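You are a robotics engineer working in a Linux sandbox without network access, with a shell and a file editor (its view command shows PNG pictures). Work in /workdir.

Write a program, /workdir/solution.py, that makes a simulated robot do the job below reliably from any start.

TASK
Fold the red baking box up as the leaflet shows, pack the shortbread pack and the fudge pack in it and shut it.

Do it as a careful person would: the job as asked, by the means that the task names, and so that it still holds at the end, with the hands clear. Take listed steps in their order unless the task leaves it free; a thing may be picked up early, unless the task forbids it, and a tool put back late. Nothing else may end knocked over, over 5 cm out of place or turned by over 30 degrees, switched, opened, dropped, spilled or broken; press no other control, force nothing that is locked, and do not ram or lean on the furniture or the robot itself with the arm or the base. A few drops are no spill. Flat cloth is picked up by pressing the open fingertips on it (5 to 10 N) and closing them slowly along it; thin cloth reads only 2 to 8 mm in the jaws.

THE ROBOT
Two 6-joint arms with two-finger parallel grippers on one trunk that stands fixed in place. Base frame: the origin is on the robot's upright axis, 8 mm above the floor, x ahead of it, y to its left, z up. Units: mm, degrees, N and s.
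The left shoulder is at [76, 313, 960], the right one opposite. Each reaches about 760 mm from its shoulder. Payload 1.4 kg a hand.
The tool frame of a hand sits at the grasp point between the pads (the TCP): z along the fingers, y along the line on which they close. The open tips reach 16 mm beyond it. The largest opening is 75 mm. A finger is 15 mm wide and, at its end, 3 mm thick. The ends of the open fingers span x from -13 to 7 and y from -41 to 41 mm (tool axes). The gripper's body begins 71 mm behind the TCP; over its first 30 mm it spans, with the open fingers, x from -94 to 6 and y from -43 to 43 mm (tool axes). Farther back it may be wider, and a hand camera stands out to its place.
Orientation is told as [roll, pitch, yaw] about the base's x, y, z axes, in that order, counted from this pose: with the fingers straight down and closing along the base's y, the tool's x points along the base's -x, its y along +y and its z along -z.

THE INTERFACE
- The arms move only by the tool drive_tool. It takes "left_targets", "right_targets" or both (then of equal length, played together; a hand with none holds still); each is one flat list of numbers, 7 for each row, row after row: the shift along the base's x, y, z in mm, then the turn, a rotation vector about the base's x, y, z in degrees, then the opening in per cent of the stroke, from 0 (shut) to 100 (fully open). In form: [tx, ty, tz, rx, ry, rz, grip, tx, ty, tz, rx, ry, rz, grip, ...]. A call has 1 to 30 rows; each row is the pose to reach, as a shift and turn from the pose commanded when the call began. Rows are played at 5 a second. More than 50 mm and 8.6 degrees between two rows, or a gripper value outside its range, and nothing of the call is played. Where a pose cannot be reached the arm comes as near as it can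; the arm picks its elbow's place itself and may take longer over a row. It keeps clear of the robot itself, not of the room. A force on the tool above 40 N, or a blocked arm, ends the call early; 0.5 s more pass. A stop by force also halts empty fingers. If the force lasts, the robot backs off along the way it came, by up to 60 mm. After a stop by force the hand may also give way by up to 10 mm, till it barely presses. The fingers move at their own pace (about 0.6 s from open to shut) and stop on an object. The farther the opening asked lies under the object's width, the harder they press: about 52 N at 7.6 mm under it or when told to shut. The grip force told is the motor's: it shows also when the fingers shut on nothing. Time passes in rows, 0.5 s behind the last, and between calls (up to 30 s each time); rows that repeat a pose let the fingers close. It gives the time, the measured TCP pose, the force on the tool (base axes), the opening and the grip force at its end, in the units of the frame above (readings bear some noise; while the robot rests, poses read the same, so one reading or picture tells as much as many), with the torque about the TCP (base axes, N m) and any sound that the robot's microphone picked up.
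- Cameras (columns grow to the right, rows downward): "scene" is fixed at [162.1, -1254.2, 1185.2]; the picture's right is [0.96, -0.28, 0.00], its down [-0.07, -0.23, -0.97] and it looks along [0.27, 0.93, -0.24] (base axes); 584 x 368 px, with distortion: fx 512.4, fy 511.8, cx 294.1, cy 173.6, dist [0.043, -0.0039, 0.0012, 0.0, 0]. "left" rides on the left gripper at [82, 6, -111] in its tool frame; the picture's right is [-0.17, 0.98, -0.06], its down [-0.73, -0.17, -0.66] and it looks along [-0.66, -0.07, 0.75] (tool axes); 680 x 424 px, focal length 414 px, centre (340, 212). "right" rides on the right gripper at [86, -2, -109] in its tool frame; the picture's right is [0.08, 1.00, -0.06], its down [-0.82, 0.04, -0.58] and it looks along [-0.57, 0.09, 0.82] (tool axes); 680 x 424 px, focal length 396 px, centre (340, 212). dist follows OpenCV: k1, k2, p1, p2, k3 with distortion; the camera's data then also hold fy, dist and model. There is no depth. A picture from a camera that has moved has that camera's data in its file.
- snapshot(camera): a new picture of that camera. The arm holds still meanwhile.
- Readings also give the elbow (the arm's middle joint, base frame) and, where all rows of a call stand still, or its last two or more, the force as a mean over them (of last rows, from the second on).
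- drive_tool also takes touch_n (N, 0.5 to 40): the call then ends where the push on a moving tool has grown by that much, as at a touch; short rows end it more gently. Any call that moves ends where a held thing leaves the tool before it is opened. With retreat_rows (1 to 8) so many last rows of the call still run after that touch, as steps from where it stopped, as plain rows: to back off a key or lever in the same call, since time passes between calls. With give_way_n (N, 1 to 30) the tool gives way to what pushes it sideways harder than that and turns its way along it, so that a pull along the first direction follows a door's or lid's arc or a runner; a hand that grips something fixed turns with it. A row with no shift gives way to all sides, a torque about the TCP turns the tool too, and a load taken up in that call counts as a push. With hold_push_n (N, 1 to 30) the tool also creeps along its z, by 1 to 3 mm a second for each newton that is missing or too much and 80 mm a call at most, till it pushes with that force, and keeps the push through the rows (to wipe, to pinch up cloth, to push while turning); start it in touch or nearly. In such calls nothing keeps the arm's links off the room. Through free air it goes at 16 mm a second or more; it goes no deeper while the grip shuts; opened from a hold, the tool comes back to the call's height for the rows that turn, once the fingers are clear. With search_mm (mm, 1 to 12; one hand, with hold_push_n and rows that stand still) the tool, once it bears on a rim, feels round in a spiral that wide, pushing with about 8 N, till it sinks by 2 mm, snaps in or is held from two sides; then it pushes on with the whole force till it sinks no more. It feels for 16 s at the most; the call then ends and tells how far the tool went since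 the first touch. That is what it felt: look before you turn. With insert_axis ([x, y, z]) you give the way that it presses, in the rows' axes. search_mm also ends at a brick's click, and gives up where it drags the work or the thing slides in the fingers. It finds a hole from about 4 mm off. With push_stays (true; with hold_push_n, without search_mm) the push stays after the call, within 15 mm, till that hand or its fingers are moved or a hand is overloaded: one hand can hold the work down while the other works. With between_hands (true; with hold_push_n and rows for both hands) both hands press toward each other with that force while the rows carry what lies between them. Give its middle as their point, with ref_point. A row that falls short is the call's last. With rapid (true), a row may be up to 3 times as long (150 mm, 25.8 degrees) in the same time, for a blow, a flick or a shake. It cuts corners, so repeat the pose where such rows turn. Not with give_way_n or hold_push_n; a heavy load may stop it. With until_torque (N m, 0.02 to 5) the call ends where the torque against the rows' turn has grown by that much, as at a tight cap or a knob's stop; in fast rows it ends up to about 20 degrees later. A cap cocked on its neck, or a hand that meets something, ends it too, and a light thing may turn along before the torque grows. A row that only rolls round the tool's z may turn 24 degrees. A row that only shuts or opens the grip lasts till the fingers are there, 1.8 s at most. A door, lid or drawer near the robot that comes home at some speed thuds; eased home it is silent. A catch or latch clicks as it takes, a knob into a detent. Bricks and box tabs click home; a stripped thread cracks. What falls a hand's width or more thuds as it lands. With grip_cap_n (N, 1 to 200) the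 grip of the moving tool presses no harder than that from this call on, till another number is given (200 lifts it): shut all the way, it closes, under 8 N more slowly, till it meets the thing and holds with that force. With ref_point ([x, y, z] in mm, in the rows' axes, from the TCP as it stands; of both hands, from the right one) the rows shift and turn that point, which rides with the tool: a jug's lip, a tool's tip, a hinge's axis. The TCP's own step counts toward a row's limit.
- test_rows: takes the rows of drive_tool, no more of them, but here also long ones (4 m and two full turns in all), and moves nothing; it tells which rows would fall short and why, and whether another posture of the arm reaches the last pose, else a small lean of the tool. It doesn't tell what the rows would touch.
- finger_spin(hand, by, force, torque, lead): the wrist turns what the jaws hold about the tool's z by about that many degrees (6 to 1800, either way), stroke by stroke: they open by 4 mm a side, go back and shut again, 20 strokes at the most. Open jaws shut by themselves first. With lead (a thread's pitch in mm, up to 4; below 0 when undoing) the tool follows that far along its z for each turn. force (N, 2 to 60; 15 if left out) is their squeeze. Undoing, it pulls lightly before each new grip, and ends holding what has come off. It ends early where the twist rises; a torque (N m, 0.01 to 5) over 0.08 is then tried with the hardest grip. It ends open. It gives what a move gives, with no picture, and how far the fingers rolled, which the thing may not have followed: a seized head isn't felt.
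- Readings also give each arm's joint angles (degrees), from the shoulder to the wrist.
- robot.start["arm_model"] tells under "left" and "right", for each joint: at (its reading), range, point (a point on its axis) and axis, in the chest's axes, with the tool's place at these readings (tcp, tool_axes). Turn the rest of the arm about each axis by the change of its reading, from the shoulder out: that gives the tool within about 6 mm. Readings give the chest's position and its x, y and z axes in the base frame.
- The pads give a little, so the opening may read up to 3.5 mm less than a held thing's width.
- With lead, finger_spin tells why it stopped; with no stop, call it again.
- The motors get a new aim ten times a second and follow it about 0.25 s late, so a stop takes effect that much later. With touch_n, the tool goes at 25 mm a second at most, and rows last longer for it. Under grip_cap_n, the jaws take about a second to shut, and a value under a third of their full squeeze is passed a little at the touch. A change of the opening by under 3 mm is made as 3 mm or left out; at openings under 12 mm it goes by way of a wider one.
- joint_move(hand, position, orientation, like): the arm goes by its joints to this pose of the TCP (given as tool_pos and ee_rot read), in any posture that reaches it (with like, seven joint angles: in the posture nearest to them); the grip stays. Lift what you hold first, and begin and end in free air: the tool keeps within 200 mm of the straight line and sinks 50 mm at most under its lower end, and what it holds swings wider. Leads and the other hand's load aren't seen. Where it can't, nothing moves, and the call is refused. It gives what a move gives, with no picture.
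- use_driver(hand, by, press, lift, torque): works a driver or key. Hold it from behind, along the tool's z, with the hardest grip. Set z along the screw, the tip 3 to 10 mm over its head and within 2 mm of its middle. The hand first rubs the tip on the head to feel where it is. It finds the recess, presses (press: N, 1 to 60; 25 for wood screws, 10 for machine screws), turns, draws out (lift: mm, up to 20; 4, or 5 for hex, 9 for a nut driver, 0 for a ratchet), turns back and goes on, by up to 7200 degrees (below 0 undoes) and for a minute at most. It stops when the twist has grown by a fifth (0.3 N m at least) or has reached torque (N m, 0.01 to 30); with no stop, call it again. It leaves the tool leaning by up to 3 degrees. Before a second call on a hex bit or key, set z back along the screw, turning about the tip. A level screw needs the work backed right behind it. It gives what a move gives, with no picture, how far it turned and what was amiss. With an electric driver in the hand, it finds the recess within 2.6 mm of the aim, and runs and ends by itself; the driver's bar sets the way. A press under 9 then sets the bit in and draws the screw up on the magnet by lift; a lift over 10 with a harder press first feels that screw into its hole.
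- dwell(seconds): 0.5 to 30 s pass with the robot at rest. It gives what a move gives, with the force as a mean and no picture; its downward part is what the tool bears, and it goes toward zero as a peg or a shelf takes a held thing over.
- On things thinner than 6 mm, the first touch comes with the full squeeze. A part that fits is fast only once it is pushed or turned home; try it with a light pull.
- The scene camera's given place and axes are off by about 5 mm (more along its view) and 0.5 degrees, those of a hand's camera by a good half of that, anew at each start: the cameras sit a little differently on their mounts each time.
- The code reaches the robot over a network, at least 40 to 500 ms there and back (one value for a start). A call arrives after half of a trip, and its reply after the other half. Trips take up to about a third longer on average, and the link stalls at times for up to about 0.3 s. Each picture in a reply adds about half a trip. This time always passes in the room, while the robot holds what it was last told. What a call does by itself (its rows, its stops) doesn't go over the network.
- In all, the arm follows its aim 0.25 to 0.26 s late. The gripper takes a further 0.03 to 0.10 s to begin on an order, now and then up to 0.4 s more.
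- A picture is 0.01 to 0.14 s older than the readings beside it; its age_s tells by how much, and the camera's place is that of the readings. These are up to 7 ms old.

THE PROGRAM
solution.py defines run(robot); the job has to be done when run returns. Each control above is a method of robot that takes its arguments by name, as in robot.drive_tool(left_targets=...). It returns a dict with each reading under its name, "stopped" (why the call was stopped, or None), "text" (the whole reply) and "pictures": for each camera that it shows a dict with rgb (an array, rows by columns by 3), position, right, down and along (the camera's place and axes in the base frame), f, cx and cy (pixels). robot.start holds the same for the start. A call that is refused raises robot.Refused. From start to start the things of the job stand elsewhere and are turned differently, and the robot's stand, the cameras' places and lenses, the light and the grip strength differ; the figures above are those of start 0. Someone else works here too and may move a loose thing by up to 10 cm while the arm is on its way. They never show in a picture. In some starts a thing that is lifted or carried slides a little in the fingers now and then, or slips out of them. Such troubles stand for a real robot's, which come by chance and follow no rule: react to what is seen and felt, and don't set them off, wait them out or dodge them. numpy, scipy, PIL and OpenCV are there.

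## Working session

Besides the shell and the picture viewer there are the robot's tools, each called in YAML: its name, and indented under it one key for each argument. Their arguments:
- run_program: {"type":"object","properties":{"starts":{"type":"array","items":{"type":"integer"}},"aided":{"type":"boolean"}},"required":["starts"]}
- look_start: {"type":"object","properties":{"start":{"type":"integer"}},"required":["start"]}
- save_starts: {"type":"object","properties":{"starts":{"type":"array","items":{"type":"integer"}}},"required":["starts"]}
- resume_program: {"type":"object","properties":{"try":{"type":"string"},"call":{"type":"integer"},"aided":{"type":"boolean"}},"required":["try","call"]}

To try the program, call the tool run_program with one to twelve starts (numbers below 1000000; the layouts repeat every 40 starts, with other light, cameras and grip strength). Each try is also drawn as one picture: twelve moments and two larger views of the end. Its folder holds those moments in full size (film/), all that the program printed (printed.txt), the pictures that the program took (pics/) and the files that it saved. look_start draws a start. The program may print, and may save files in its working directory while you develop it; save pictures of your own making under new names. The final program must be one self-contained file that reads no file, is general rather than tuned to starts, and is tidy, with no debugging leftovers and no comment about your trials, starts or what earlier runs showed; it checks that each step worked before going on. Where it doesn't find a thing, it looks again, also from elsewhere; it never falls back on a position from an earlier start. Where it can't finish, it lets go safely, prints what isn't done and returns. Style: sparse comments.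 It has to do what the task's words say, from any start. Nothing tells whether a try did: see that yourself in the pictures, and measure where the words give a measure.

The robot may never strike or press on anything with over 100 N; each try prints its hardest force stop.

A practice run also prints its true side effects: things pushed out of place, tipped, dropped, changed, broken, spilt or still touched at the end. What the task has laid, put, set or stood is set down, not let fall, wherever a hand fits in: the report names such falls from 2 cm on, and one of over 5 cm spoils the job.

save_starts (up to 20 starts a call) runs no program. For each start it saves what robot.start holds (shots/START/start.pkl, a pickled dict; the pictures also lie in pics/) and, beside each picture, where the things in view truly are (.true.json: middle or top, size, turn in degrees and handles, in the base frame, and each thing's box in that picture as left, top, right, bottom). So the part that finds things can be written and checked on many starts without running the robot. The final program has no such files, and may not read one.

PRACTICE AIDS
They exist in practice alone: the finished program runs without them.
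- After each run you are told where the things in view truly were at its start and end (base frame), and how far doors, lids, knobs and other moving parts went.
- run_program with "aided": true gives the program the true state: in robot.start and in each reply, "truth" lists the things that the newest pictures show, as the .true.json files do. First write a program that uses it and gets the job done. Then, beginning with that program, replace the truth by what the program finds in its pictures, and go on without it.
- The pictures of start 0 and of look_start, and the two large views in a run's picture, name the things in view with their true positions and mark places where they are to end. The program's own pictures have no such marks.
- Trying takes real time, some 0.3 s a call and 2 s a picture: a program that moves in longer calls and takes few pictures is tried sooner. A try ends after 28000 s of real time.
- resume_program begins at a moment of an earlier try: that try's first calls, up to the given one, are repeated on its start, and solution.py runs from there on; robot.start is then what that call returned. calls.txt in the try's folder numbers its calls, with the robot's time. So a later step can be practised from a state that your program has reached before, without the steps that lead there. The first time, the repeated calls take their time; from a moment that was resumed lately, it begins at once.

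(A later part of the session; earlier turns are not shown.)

```bash
cd /workdir && ls && ls src dev && cat src/a_math.py src/b_box.py
```

```text
dev
pics
runs
shots
solution.py
src
start0
dev:
a.png
b.png
ba.py
cal.pkl
cal.py
cal2.pkl
cal2.py
cal3.pkl
cal3.py
dry.py
e1.py
e2.py
e3.py
e4.py
e5.py
e6.py
e7.py
e8.py
e9.py
env.py
ex.py
fit0.py
hx.py
kin.py
kp.py
lib.py
m0.png
m1.png
m2.png
m3.png
mk.sh
mont.py
mosaic.npy
o.sh
pr.py
reach.py
summ.py
t.py
tipfit.py
vis.py
x1.py
x2.py
x3.py
xp.py

src:
a_math.py
b_box.py
c_camera.py
d_track.py
e_arms.py
f_room.py
import cv2
import numpy as np
from scipy import ndimage
from scipy.optimize import least_squares
from scipy.spatial.transform import Rotation

HANDS = ('left', 'right')
SIDE = {'left': 1, 'right': -1}
OTHER = {'left': 'right', 'right': 'left'}
X, Y, Z = np.eye(3)
DOWN = np.diag([-1., 1., -1.])


# ---------------------------------------------------------------- geometry

def unit(v):
    v = np.asarray(v, float)
    return v / np.maximum(np.linalg.norm(v, axis=-1, keepdims=True), 1e-9)


def rot(v):
    return Rotation.from_rotvec(np.asarray(v, float), degrees=True).as_matrix()


def rotvec(R):
    return Rotation.from_matrix(R).as_rotvec(degrees=True)


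def sin(a):
    return np.sin(np.radians(a))


def cos(a):
    return np.cos(np.radians(a))


def atan2(y, x):
    return np.degrees(np.arctan2(y, x))


def wrap(a):
    return (a + 180) % 360 - 180


def spin(axis, a):
    i, j = (axis + 1) % 3, (axis + 2) % 3
    R = np.eye(3)
    R[i, i] = R[j, j] = cos(a)
    R[j, i] = sin(a)
    R[i, j] = -R[j, i]
    return R


def from_rpy(rpy):
    return Rotation.from_euler('xyz', rpy, degrees=True).as_matrix() @ DOWN


def to_rpy(R):
    return Rotation.from_matrix(R @ DOWN).as_euler('xyz', degrees=True)


# ---------------------------------------------------------------- arm kinematics

LOW = np.array([-148., -88, 16, -88, 2, -118])
HIGH = np.array([148., 118, 175, 88, 178, 118])


def shoulder(hand):
    return np.array([60., 300 * SIDE[hand], 960])


def forward(hand, q):
    """Tool position and axes, then the axis and a point of every joint."""
    s = SIDE[hand]
    p, R, axes, points = shoulder(hand), np.eye(3), [], []
    for link, axis, angle in (((0, 0, 0), 2, -s * q[0]), ((20, 0, 0), 1, q[1]), ((0, 0, 264), 1, q[2] - 90),
                              ((245, 0, 60), 1, q[3] - 90), ((0, 0, -74), 0, s * (q[4] - 90)), ((0, 0, 0), 2, s * q[5])):
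        p = p + R @ link
        axes.append(R[:, axis])
        points.append(p)
        R = R @ spin(axis, angle)
    R = R @ DOWN
    return p + R @ [44, 0, 166.3], R, np.array(axes) * [[-s], [1], [1], [1], [s], [s]], np.array(points)


def inverse(hand, p, R):
    """Joint angles for tool poses, and their margin to the limits (below 0: out of reach)."""
    s = SIDE[hand]
    t, x = R[..., 2], R[..., 0]
    w = p - 166.3 * t - 44 * x - shoulder(hand)
    az = atan2(w[..., 1], w[..., 0])
    (tu, tn), (xu, xn) = ((v[..., 0] * cos(az) + v[..., 1] * sin(az), v[..., 1] * cos(az) - v[..., 0] * sin(az)) for v in (t, x))
    pitch, lean = atan2(tu, t[..., 2]) % 360, atan2(tn, np.hypot(tu, t[..., 2]))
    r, z = np.hypot(w[..., 0], w[..., 1]) - 74 * sin(pitch) - 20, w[..., 2] - 74 * cos(pitch)
    span = np.hypot(r, z)
    bend = np.degrees(np.arccos(np.clip((span ** 2 - 264 ** 2 - 252.24 ** 2) / (2 * 264 * 252.24), -1, 1)))
    q2, q3 = atan2(r, z) - atan2(252.24 * sin(bend), 264 + 252.24 * cos(bend)), bend + 13.76
    roll = atan2((xu * sin(pitch) + x[..., 2] * cos(pitch)) * sin(lean) - xn * cos(lean), xu * cos(pitch) - x[..., 2] * sin(pitch))
    q = np.stack([-s * az, q2, q3, pitch - q2 - q3, 90 + s * lean, s * roll], -1)
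    return q, np.minimum(np.minimum(q - LOW, HIGH - q).min(-1), (516.2 - span) / 2)


# ---------------------------------------------------------------- the box

def both_halves(half):
    return half + [(-x, y) for x, y in half[::-1]]


def blank_panels():
    """name: parent, a point of the crease, the way out across it, outline. The lid lies toward +y."""
    panels = {
        'base': (None, None, None, both_halves([(86.5, -91.6), (86.5, 91.6)])),
        'front': ('base', (0, -91.6), (0, -1), both_halves([(87.8, -139.6), (87.8, -91.6)])),
        'rim': ('front', (0, -139.6), (0, -1), both_halves([(84, -146.5), (84, -139.6)])),
        'inner': ('rim', (0, -146.5), (0, -1), both_halves([(30, -190.8), (32, -193.8), (65, -193.8), (67, -190.8), (80.9, -190.8), (83.6, -146.5)])),
        'back': ('base', (0, 91.6), (0, 1), both_halves([(86.4, 91.6), (86.4, 139.7)])),
        'lid': ('back', (0, 139.7), (0, 1), both_halves([(82, 139.7), (82, 312.5)])),
        'flap': ('lid', (0, 312.5), (0, 1), both_halves([(77.3, 312.5), (65.4, 352.2)]))}
    for s, side in ((-1, 'left'), (1, 'right')):
        for name, parent, point, out, outline in (
                ('side', 'base', (86.5, 0), (1, 0), [(86.5, -88.1), (134.2, -88.1), (134.2, 88.1), (86.5, 88.1)]),
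                ('front ear', side + ' side', (111, -88.1), (0, -1), [(89.3, -146.6), (122.3, -146.6), (132.3, -126.8), (132.3, -88.1), (89.3, -88.1)]),
                ('back ear', side + ' side', (111, 88.1), (0, 1), [(89.3, 88.1), (132.3, 88.1), (132.3, 124.2), (122.2, 144.2), (89.3, 144.2)]),
                ('wing', 'lid', (82, 240), (1, 0), [(82, 146), (93, 149.4), (104.4, 160.3), (113.5, 174.3), (121.7, 190.5), (121.7, 290.5), (82, 306.1)])):
            panels[f'{side} {name}'] = (parent, (s * point[0], point[1]), (s * out[0], out[1]), [(s * x, y) for x, y in outline[::s]])
    return panels


PANELS = blank_panels()
CREASES = list(PANELS)[1:]
SLOTS = [[(s * x, y) for x, y in [(31, -86), (31, -81.4), (66.5, -81.4), (66.5, -86)][::s]] for s in (-1, 1)]
HALF_CARD = 1.5


def label_blank():
    labels = np.full((2400, 1200), -1, np.int8)
    for value, outline in [(i, panel[3]) for i, panel in enumerate(PANELS.values())] + [(-1, slot) for slot in SLOTS]:
        cv2.fillPoly(labels, [np.round((np.array(outline) + [150, 220]) * 4).astype(np.int32)], value)
    return labels


LABELS = label_blank()


def panel_at(flat):
    return LABELS[np.clip((flat[..., 1] + 220) * 4 + .5, 0, 2399).astype(int), np.clip((flat[..., 0] + 150) * 4 + .5, 0, 1199).astype(int)]


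def edge_samples(outline, step=4.):
    points, normals = [], []
    corners = np.c_[outline, np.zeros(len(outline))]
    for a, b in zip(corners, np.roll(corners, -1, 0)):
        length = np.linalg.norm(b - a)
        if length > 8:
            for s in np.linspace(3, length - 3, int(length / step)):
                points.append(a + (b - a) * s / length)
                normals.append(np.cross(b - a, Z) / length)
    return np.reshape(points, (-1, 3)), np.reshape(normals, (-1, 3))


def blank_edges():
    parts = [(i, *edge_samples(panel[3])) for i, panel in enumerate(PANELS.values())] + [(0, *edge_samples(slot)) for slot in SLOTS]
    return np.concatenate([[i] * len(p) for i, p, _ in parts]), np.vstack([p for _, p, _ in parts]), np.vstack([n for _, _, n in parts])


EDGE_PANEL, EDGE_POINT, EDGE_NORMAL = blank_edges()
EDGE_CUT = panel_at(EDGE_POINT + .7 * EDGE_NORMAL) < 0


def hangs_on(name, crease):
    return name is not None and (name == crease or hangs_on(PANELS[name][0], crease))


HANGS = np.array([[hangs_on(name, crease) for crease in CREASES] for name in PANELS])


class Box:
    """The box at a pose (origin in the middle of the base's card) with given crease angles."""

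    def __init__(self, origin, R, angles):
        self.origin, self.R, self.angle = np.array(origin, float), R, dict(angles)
        self.frames = {'base': (R, self.origin)}
        for name in CREASES:
            parent, point, out, _ = PANELS[name]
            point = np.array([*point, 0.])
            fold = spin(1, -out[0] * self.angle[name]) if out[0] else spin(0, out[1] * self.angle[name])
            Rp, op = self.frames[parent]
            self.frames[name] = (Rp @ fold, op + Rp @ (point - fold @ point))

    @property
    def yaw(self):
        return atan2(self.R[1, 0], self.R[0, 0])

    def folded(self, angles):
        return Box(self.origin, self.R, {**self.angle, **angles})

    def placed(self, x, y, yaw):
        return Box([x, y, self.origin[2]], spin(2, yaw), self.angle)

    def at(self, x, y, z=0., panel='base'):
        R, o = self.frames[panel]
        return o + R @ [x, y, z]

    def crease(self, name):
        """Its middle, the way out across it in the parent's plane, and its axis."""
        parent, point, out, _ = PANELS[name]
        R = self.frames[parent][0]
        return self.at(*point, panel=parent), R @ [*out, 0], R @ [out[1], -out[0], 0]

    def first_hit(self, eye, points):
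        """How far along each ray from eye to points (1: at the point) the first card face lies."""
        nearest = np.full(len(points), np.inf)
        for i, (R, o) in enumerate(self.frames.values()):
            e, d = (eye - o) @ R, (points - eye) @ R
            t = (np.sign(e[2]) * HALF_CARD - e[2]) / np.where(abs(d[:, 2]) < 1e-6, 1e-6, d[:, 2])
            hit = (t > 0) & (panel_at(e + d * t[:, None]) == i)
            nearest = np.where(hit, np.minimum(nearest, t), nearest)
        return nearest

    def edges(self, eye):
        """Samples along the rims of the faces turned to the eye: points, outward normals, face normals."""
        R, o = (np.array(v)[EDGE_PANEL] for v in zip(*self.frames.values()))
        points = np.einsum('nij,nj->ni', R, EDGE_POINT) + o
        face = R[:, :, 2] * np.sign(((eye - points) * R[:, :, 2]).sum(1))[:, None]
        return points + HALF_CARD * face, np.einsum('nij,nj->ni', R, EDGE_NORMAL), face
```

```bash
cd /workdir && cat src/c_camera.py src/d_track.py src/e_arms.py src/f_room.py
```

```text
# ---------------------------------------------------------------- cameras

class Camera:
    def __init__(self, pic, eye=None, axes=None):
        self.pic = pic
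        self.eye = np.array(pic['position'], float) if eye is None else eye
        self.axes = np.column_stack([pic['right'], pic['down'], pic['along']]) if axes is None else axes
        self.focal = np.array([pic['f'], pic.get('fy') or pic['f']])
        self.centre = np.array([pic['cx'], pic['cy']])
        self.size = np.array(pic['rgb'].shape[1::-1])

    def corrected(self, error, pivot):
        R = rot(error[:3])
        return Camera(self.pic, R @ (self.eye - pivot) + pivot + error[3:], R @ self.axes)

    def distort(self, xy):
        if self.pic.get('dist') is None:
            return xy
        k1, k2, p1, p2, k3 = self.pic['dist']
        x, y = xy[..., 0], xy[..., 1]
        r = np.minimum(x * x + y * y, 1.2)
        return np.stack([x * k + 2 * p1 * x * y + p2 * (r + 2 * x * x), y * k + p1 * (r + 2 * y * y) + 2 * p2 * x * y], -1)

    def depth(self, points):
        return (points - self.eye) @ self.axes[:, 2]

    def project(self, points):
        d = (points - self.eye) @ self.axes
        return self.distort(d[..., :2] / np.maximum(d[..., 2:], 1.)) * self.focal + self.centre

    def sees(self, points, border=4):
        uv = self.project(points)
        return (self.depth(points) > 40) & (uv > border).all(-1) & (uv < self.size - 1 - border).all(-1)

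    def on_level(self, uv, z):
        xy = seen = (np.asarray(uv, float) - self.centre) / self.focal
        for _ in range(8):
            xy = xy + seen - self.distort(xy)
        ray = np.concatenate([xy, np.ones_like(xy[..., :1])], -1) @ self.axes.T
        return self.eye + ray * (z - self.eye[2]) / np.minimum(ray[..., 2:], -1e-3)

    def normals(self, points, along, outward):
        """Pixels of points on lines, and the lines' normals in the picture."""
        uv = self.project(points)
        n = unit((self.project(points + along) - uv)[:, ::-1] * [1, -1])
        return uv, n * np.where(((self.project(points + outward) - uv) * n).sum(1) < 0, -1, 1)[:, None]


def sample(image, uv, order=1):
    return ndimage.map_coordinates(image, [uv[..., 1], uv[..., 0]], order=order, mode='nearest')


def peaks(response, weight=1.):
    """For each row the place of its best peak, between samples, and its height."""
    k = (response * weight)[:, 1:-1].argmax(1) + 1
    a, b, c = (response[np.arange(len(k)), k + d] for d in (-1, 0, 1))
    return k + np.clip(.5 * (a - c) / np.minimum(a - 2 * b + c, -1e-9), -1, 1), b


FINGER_END = np.array([[-19.1, 0, 0], [-4.8, 0, 16], [6.1, 0, 15.7], [6.1, 2.7, 15.7], [6.1, 7.6, -12]])


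def mount_error(pic, p, R, width):
    """Shift (tool axes) of a hand camera from its given place, told by where it sees the fingertips."""
    cam = Camera(pic)
    red = cv2.GaussianBlur(pic['rgb'][..., 0].astype(np.float32), (0, 0), .8)
    gy, gx = np.gradient(np.sqrt(red))
    shifts = np.mgrid[-35:36, -35:36].reshape(2, -1, 1).transpose(1, 2, 0)
    found = []
    for s in (1, -1):
        corners = (FINGER_END + [0, width / 2, 0]) * [1, s, 1] @ R.T + p
        marks = [(a + (b - a) * f, unit(b - a)) for a, b, n, inset in zip(corners, corners[1:], (10, 10, 4, 20), (.15, .15, .35, .15))
                 for f in np.linspace(inset, 1 - inset, n)]
        points, along = map(np.array, zip(*marks))
        uv = cam.project(points)
        n = unit((cam.project(points + along) - uv)[:, ::-1] * [s, -s])
        contrast = sample(gx, uv + shifts, 0) * n[:, 0] + sample(gy, uv + shifts, 0) * n[:, 1]
        uv = uv + shifts[np.tanh(2 * contrast).sum(1).argmax()]
        profile = sample(red, uv[:, None] + n[:, None] * np.arange(-3, 3.1, .5)[:, None], 3)
        found.append((points, uv + n * (peaks(np.gradient(profile, axis=1))[0] / 2 - 3)[:, None], n))
    points, seen, n = map(np.vstack, zip(*found))
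    fit = least_squares(lambda d: np.r_[2 * ((cam.project(points - R @ d) - seen) * n).sum(1), d / 3], np.zeros(3), loss='soft_l1')
    return fit.x, np.percentile(abs(fit.fun), 75) / 2


class View:
    """A picture prepared for finding the red card's edges."""

    def __init__(self, name, cam, q=None, load=0.):
        self.name, self.cam, self.q, self.load = name, cam, q, load
        rgb = cv2.GaussianBlur(cam.pic['rgb'].astype(np.float32), (0, 0), .7)
        self.tone = np.log((rgb[..., 0] + 8) / (rgb[..., 1] + 8))
        self.red = rgb[..., 0] - 1.35 * rgb[..., 1]
        dark = ((self.tone < .3) & (rgb.max(2) < 135)).astype(np.uint8)
        self.hidden = cv2.dilate(cv2.morphologyEx(dark, cv2.MORPH_OPEN, np.ones((9, 9), np.uint8)), np.ones((13, 13), np.uint8))

    def rims(self, cam, box):
        """The samples at which a red face should border on something that is not red."""
        points, out, face = box.edges(cam.eye)
        uv, n = cam.normals(points, np.cross(face, out), out)
        pixel = cam.depth(points)[:, None] / cam.focal[0]
        beside = points + n @ cam.axes[:, :2].T * pixel * 3
        cut_width = ((cam.project(points - 2 * HALF_CARD * face) - uv) * n).sum(1)
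        ok = cam.sees(points) & (box.first_hit(cam.eye, points - out) > .995) & (sample(self.hidden, uv, 0) == 0)
        ok &= (unit(cam.eye - points) * face).sum(1) > .12
        ok &= np.isinf(box.first_hit(cam.eye, beside)) | (EDGE_CUT & (cut_width > 1.5) & (panel_at(EDGE_POINT + 4 * EDGE_NORMAL) < 0))
        return np.flatnonzero(ok), points[ok], uv[ok], n[ok]

    def search(self, uv, n, reach):
        steps = np.arange(-reach - 1, reach + 1.1, .5)
        profile = sample(self.red, uv[:, None] + n[:, None] * steps[:, None])
        fall = -ndimage.gaussian_filter1d(profile, 1.2 if reach < 8 else 3, axis=1, order=1, mode='nearest')
        k, height = peaks(fall, np.exp(-.5 * (steps / reach) ** 2))
        return steps[0] + k / 2, height > 2


# ---------------------------------------------------------------- what is where

TIP = np.array([.6, 0, 16])
PLACE, TILT, YAW = np.arange(3), np.arange(3, 5), 5
ANGLE = {name: 6 + i for i, name in enumerate(CREASES)}
ERRORS = {'scene': np.arange(20, 26), 'left': np.arange(26, 53), 'right': np.arange(53, 80)}
# Of an arm: joint offsets, bending per N m, turn and shift of its foot, turn of its camera, the local rest.
ARM_MEAN = np.r_[np.zeros(6), .03, .03, .05, .55, .85, .5, 0, -.8, 0, np.zeros(12)]
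ARM_SPREAD = np.r_[.8, 1, .8, 3.5, 2, 2.5, .01, .03, .04, .3, .4, .3, .3, .4, .3, 12, 5, 3, .35, .35, .35, .15, .15, .15, .8, .8, .8]


def weight_torques(hand, q):
    _, R, axes, at = forward(hand, q)
    masses = ((1, 1.3, (at[1] + at[2]) / 2), (2, .9, (at[2] + at[3]) / 2), (3, .45, at[4] + axes[4] * 50 * SIDE[hand]),
              (4, .35, at[4] + R[:, 2] * 10), (5, .75, at[4] + R[:, 2] * 75))
    return np.array([sum(np.cross(c - at[j], -.00981 * m * Z) @ axes[j] for link, m, c in masses if link >= j) for j in range(6)])


def twist(axes, points, pivot):
    """Turn and shift at the pivot for a degree about each axis."""
    return np.vstack([axes.T, np.radians(np.cross(axes, pivot - points)).T])


class Tracker:
    """A Kalman filter over the box's pose, its creases and the errors of the arms and cameras."""

    def __init__(self):
        self.x = np.r_[np.zeros(26), ARM_MEAN, ARM_MEAN]
        self.P = np.diag(np.r_[20, 20, 12, .1, .1, 4, np.full(14, .3), .5, .5, .5, 6, 6, 6, ARM_SPREAD, ARM_SPREAD] ** 2)
        self.posture = {}

    @property
    def box(self):
        return Box(self.x[PLACE], rot([*self.x[TILT], 0]) @ spin(2, self.x[YAW]), {name: self.x[i] for name, i in ANGLE.items()})

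    def doubt(self, index):
        return np.sqrt(self.P[index, index])

    def expect(self, name, angle, spread):
        i = ANGLE[name]
        self.P[i] = self.P[:, i] = 0
        self.x[i], self.P[i, i] = angle, spread ** 2

    def unsettle(self, shift, turn, creases=0.):
        for i, spread in ((0, shift), (1, shift), (YAW, turn), *((i, creases * (abs(self.x[i]) > 5) + .1) for i in ANGLE.values())):
            self.P[i, i] += spread ** 2

    def true_pose(self, hand, q, load=0.):
        """Where the point between the fingertips truly is at these readings, and how that depends on the arm's errors."""
        e, foot = self.x[ERRORS[hand]], shoulder(hand)
        torque = weight_torques(hand, q) + load
        p, R, axes, points = forward(hand, q + e[:6] + e[6:12] * torque)
        tip = p + R @ TIP
        joints = twist(axes, points, tip)
        slope = np.hstack([joints, joints * torque, twist(np.eye(3), foot, tip), np.eye(6)[:, 3:], twist(R.T, tip, tip), np.eye(6)])
        return rot(e[12:15]) @ (tip - foot) + foot + e[15:18] + e[24:], rot(e[12:15] + e[21:24]) @ R, slope

    def joints_for(self, hand, tip, R):
        """The readings at which the unloaded hand truly has this pose, and their margin."""
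        e, foot = self.x[ERRORS[hand]], shoulder(hand)
        R = rot(-e[12:15] - e[21:24]) @ R
        q, margin = inverse(hand, rot(-e[12:15]) @ (tip - foot - e[15:18] - e[24:]) + foot - R @ TIP, R)
        read = q - e[:6]
        read = read - e[6:12] * weight_torques(hand, read)
        return read, min(np.minimum(read - LOW, HIGH - read).min(), margin if q[2] < LOW[2] else np.inf)

    def camera(self, view):
        if view.name == 'scene':
            error = self.x[ERRORS['scene']]
            return view.cam.corrected(error, view.cam.eye), view.cam.eye, np.eye(6)
        p, R, _, _ = forward(view.name, view.q)
        tip, true_R, slope = self.true_pose(view.name, view.q, view.load)
        turn = rotvec(true_R @ rot(self.x[ERRORS[view.name]][18:21]) @ R.T)
        return view.cam.corrected(np.r_[turn, tip - p - R @ TIP], p + R @ TIP), tip, slope

    def moved(self, hand, q):
        """The local part of an arm's error fades as the arm leaves the posture in which it was seen."""
        keep = np.exp(-np.linalg.norm(q - self.posture.get(hand, q)) / 40)
        local = ERRORS[hand][21:]
        self.x[local] *= keep
        self.P[local] *= keep
        self.P[:, local] *= keep
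        self.P[local, local] += (1.02 - keep ** 2) * ARM_SPREAD[21:] ** 2
        self.posture[hand] = q

    def edge_equations(self, view, reach):
        box = self.box
        cam, pivot, slope = self.camera(view)
        index, points, uv, n = view.rims(cam, box)
        miss, found = view.search(uv, n, reach)
        pull = np.stack([((cam.project(points + e) - uv) * n).sum(1) * 10 for e in .1 * np.eye(3)], 1)
        A = np.zeros((len(index), len(self.x)))
        A[:, :6] = np.hstack([pull, np.radians(np.cross(points - box.origin, pull))])
        for k, name in enumerate(CREASES):
            middle, _, axis = box.crease(name)
            A[:, ANGLE[name]] = HANGS[EDGE_PANEL[index], k] * np.radians(np.cross(points - middle, pull) @ axis)
        A[:, ERRORS[view.name]] = -np.hstack([np.radians(np.cross(points - pivot, pull)), pull]) @ slope
        return A, miss, found, index

    def update(self, views, reaches=(12, 8, 6, 4, 3, 3)):
        """Fits the box's edges to the pictures; gives the share of the expected edges that were found."""
        prior, trust = self.x.copy(), np.linalg.inv(self.P)
        for reach in reaches:
            A, miss, found, _ = map(np.concatenate, zip(*(self.edge_equations(view, reach) for view in views)))
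            scale = max(.6, reach / 5)
            weight = found / (1 + (miss / scale) ** 2) / (2.5 * scale) ** 2
            information = trust + A.T @ (A * weight[:, None])
            self.x = self.x + np.linalg.solve(information, A.T @ (weight * miss) + trust @ (prior - self.x))
        self.P = np.linalg.inv(information)
        return (found & (abs(miss) < 1.5)).sum() / max(len(miss), 20)


# ---------------------------------------------------------------- moving the arms

STIFFNESS = np.radians([75., 80, 80, 10, 10, 10])
FRICTION = np.array([.25, .75, .55, .45, .35, .4])
STROKE = 75.


class Unfinished(Exception):
    pass


class Aim:
    """A true hand pose, given by a fingertip (finger +1 or -1) or the point between them, and the force it exerts there."""

    def __init__(self, point, R, width, finger=0, force=(0, 0, 0)):
        self.point, self.R, self.width, self.finger = np.array(point, float), R, width, finger
        self.force = np.array(force, float)
        self.tip = self.point - R[:, 1] * finger * width / 2

    def but(self, shift=(0, 0, 0), **changes):
        return Aim(**{'point': self.point + shift, 'R': self.R, 'width': self.width, 'finger': self.finger, 'force': self.force, **changes})

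    def toward(self, other, f):
        def mix(a, b):
            return a + (b - a) * f
        return Aim(mix(self.point, other.point), rot(f * rotvec(other.R @ self.R.T)) @ self.R,
                   mix(self.width, other.width), mix(self.finger, other.finger), mix(self.force, other.force))


class Arm:
    def __init__(self, hand, tracker, readings):
        self.hand, self.tracker = hand, tracker
        self.read(readings)
        self.order, self.grip = self.q.copy(), self.width
        self.lead, self.extra = np.zeros(6), np.zeros(6)
        self.aim = None

    def read(self, readings):
        self.p, self.R = np.array(readings[self.hand + '_tool_pos'], float), from_rpy(readings[self.hand + '_ee_rot'])
        self.q = inverse(self.hand, self.p, self.R)[0]
        self.width, self.squeeze = readings[self.hand + '_width'], readings[self.hand + '_grasp_force']

    @property
    def load(self):
        """The torques that the surroundings put on the joints, told by how far these give."""
        return STIFFNESS * (self.q + self.lead - self.order)

    def now(self, finger=0):
        tip, R, _ = self.tracker.true_pose(self.hand, self.q, self.load)
        return Aim(tip + R[:, 1] * finger * self.width / 2, R, self.width, finger)

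    def levers(self, q, aim):
        p, R, axes, points = forward(self.hand, q)
        return np.cross(axes, p + R @ TIP + aim.point - aim.tip - points) / 1000

    def force(self, finger=0):
        """The force that the fingertip exerts."""
        doubt = STIFFNESS * FRICTION
        return np.linalg.lstsq(self.levers(self.q, self.now(finger)) / doubt[:, None], -self.load / doubt, rcond=None)[0]

    def give(self, q, aim):
        bending = self.tracker.x[ERRORS[self.hand]][6:12]
        return self.levers(q, aim) @ aim.force * (1 / STIFFNESS + bending)

    def orders(self, aims):
        """Joint orders that make up for the joints' softness and friction along these aims."""
        q, rows = self.tracker.joints_for(self.hand, self.now().tip, self.now().R)[0], []
        for aim in aims:
            before, q = q, self.tracker.joints_for(self.hand, aim.tip, aim.R)[0]
            self.lead = np.clip(self.lead + 15 * (q - before), -FRICTION, FRICTION)
            rows.append((q + self.give(q, aim) + self.lead + self.extra, aim.width))
        self.aim = aims[-1]
        return rows


class Rig:
    """The robot, moved and seen in true coordinates."""

    def __init__(self, robot):
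        self.robot, self.tracker = robot, Tracker()
        self.arms = {hand: Arm(hand, self.tracker, robot.start) for hand in HANDS}
        self.mount = dict.fromkeys(HANDS, np.zeros(3))
        self.sounds = []

    def view(self, name, pic=None):
        cam = Camera(pic or self.robot.snapshot(camera=name)['pictures'][name])
        if name == 'scene':
            return View(name, cam)
        arm = self.arms[name]
        cam.eye = cam.eye + arm.R @ self.mount[name]
        self.tracker.moved(name, arm.q)
        return View(name, cam, arm.q, arm.load)

    def play(self, orders, **options):
        """Plays rows of (joint order, opening) for one hand or both; False if the robot cut them short."""
        rows = {hand: [(self.arms[hand].order, self.arms[hand].grip)] for hand in orders}
        for step in zip(*orders.values()):
            step = [(np.clip(q, LOW + .5, HIGH - .5), width) for q, width in step]
            poses = [(forward(hand, rows[hand][-1][0]), forward(hand, q)) for hand, (q, _) in zip(orders, step)]
            n = int(max(max(np.linalg.norm(b[0] - a[0]) / 46, np.linalg.norm(rotvec(b[1] @ a[1].T)) / 7.6) for a, b in poses)) + 1
            for hand, (q, width) in zip(orders, step):
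                before = rows[hand][-1][0]
                rows[hand] += [(before + (q - before) * (k + 1) / n, width) for k in range(n)]
        done, count = 1, len(rows[hand])
        while done < count:
            begin = {hand: forward(hand, self.arms[hand].order) for hand in orders}
            targets, turned, first = {hand + '_targets': [] for hand in orders}, 0, done
            while done < min(count, first + 30) and turned < 80:
                for hand, (p0, R0, _, _) in begin.items():
                    arm = self.arms[hand]
                    arm.order, arm.grip = rows[hand][done]
                    p, R, _, _ = forward(hand, arm.order)
                    turn = rotvec(R @ R0.T)
                    turned = max(turned, np.linalg.norm(turn))
                    targets[hand + '_targets'] += map(float, (*(p - p0), *turn, np.clip(100 * arm.grip / STROKE, 0, 100)))
                done += 1
            reply = self.heard(self.robot.drive_tool(**targets, **options))
            if reply['stopped'] or any('out of reach' in key for key in reply):
                for hand in orders:
                    self.arms[hand].order, self.arms[hand].aim = self.arms[hand].q.copy(), None
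                    self.arms[hand].extra = np.zeros(6)
                return False
        return True

    def heard(self, reply):
        for arm in self.arms.values():
            arm.read(reply)
        self.sounds += [str(value) for key, value in reply.items() if 'sound' in key and value]
        return reply

    def move(self, hand, *aims, step=12., **options):
        """Straight lines through the aims, step mm a row."""
        arm = self.arms[hand]
        path = [arm.aim or arm.now().but(width=arm.grip)]
        for aim in aims:
            last = path[-1]
            n = int(max(np.linalg.norm(aim.tip - last.tip) / step, np.linalg.norm(rotvec(aim.R @ last.R.T)) / min(7.5, step),
                        np.linalg.norm(aim.force - last.force) / 6)) + 1
            path += [last.toward(aim, (k + 1) / n) for k in range(n)]
        return self.play({hand: arm.orders(path[1:])}, **options)

    def settle(self, hand, tolerance=1., tries=3, limit=4.):
        """Corrects the order till the hand is at its aim, with at most limit newtons more."""
        arm = self.arms[hand]
        for _ in range(tries):
            aim, now = arm.aim, arm.now(arm.aim.finger)
            if np.linalg.norm(now.point - aim.point) < tolerance:
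                return True
            q, at = (self.tracker.joints_for(hand, pose.tip, pose.R)[0] for pose in (aim, now))
            lead = np.clip(arm.lead + 15 * (q - at), -FRICTION, FRICTION)
            bound = FRICTION + limit * np.linalg.norm(arm.levers(q, aim), axis=1) / STIFFNESS
            arm.extra = np.clip(arm.order + q - at + lead - arm.lead - (q + arm.give(q, aim) + lead), -bound, bound)
            if not self.play({hand: arm.orders([aim])}):
                return False
        return np.linalg.norm(arm.now(arm.aim.finger).point - arm.aim.point) < tolerance

    def travel(self, aims):
        """Moves one hand or both through free air by their joints."""
        ends = {hand: self.tracker.joints_for(hand, aim.tip, aim.R)[0] for hand, aim in aims.items()}
        n = int(max(abs((q - self.arms[hand].q) / [5, 5, 6, 7, 7, 7]).max() for hand, q in ends.items())) + 1
        orders = {}
        for hand, q in ends.items():
            arm = self.arms[hand]
            arm.lead, arm.extra, arm.aim = np.clip(15 * (q - arm.q), -FRICTION, FRICTION), np.zeros(6), aims[hand]
            orders[hand] = [(arm.q + (q - arm.q) * f + arm.lead, arm.aim.width) for f in (*np.linspace(0, 1 - .3 / n, n + 1)[1:], 1)]
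        return self.play(orders)


# ---------------------------------------------------------------- room for the hands

# Balls that fill a hand: place in tool axes from the fingertips, radius, and the finger that they ride on.
BALLS = np.array([(x, y, -91, 16, 0) for x in (-80, -56, -32, -8) for y in (-36, -12, 12, 36)]
                 + [(-44, 0, -121, 32, 0), (-44, 0, -156, 32, 0), (-44, 0, -191, 38, 0), (90, 0, -134, 18, 0), (40, 0, -131, 10, 0)]
                 + [(x, s * y, z, r, s) for s in (1, -1) for x, y, z, r in (
                     (0, 1, -5, 5), (-5, 3, -18, 8), (-5, 4, -36, 10), (-22, 4, -36, 10), (-6, 8, -62, 13), (-35, 8, -58, 13), (-65, 10, -72, 13))])
RADII = np.r_[BALLS[:, 3], [38] * 4]


def hand_balls(hand, aim):
    q, _ = inverse(hand, aim.tip - aim.R @ TIP, aim.R)
    _, _, _, joints = forward(hand, q)
    forearm = np.linspace(joints[3], joints[2], 5)[:4]
    return np.vstack([(BALLS[:, :3] + np.outer(BALLS[:, 4], Y) * aim.width / 2) @ aim.R.T + aim.tip, forearm])


def gap_to_block(balls, middle, R, half):
    beyond = abs((balls - middle) @ R) - half
    return (np.linalg.norm(np.maximum(beyond, 0), axis=1) + np.minimum(beyond.max(1), 0) - RADII).min()


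def gap_to_trunk(balls):
    return min(gap_to_block(balls, [0, 0, 880], np.eye(3), [145, 420, 40]), gap_to_block(balls, [0, 0, 700], np.eye(3), [70, 70, 900]))


def gap_between(balls, others):
    return (np.linalg.norm(balls[:, None] - others, axis=2) - RADII[:, None] - RADII).min()
```

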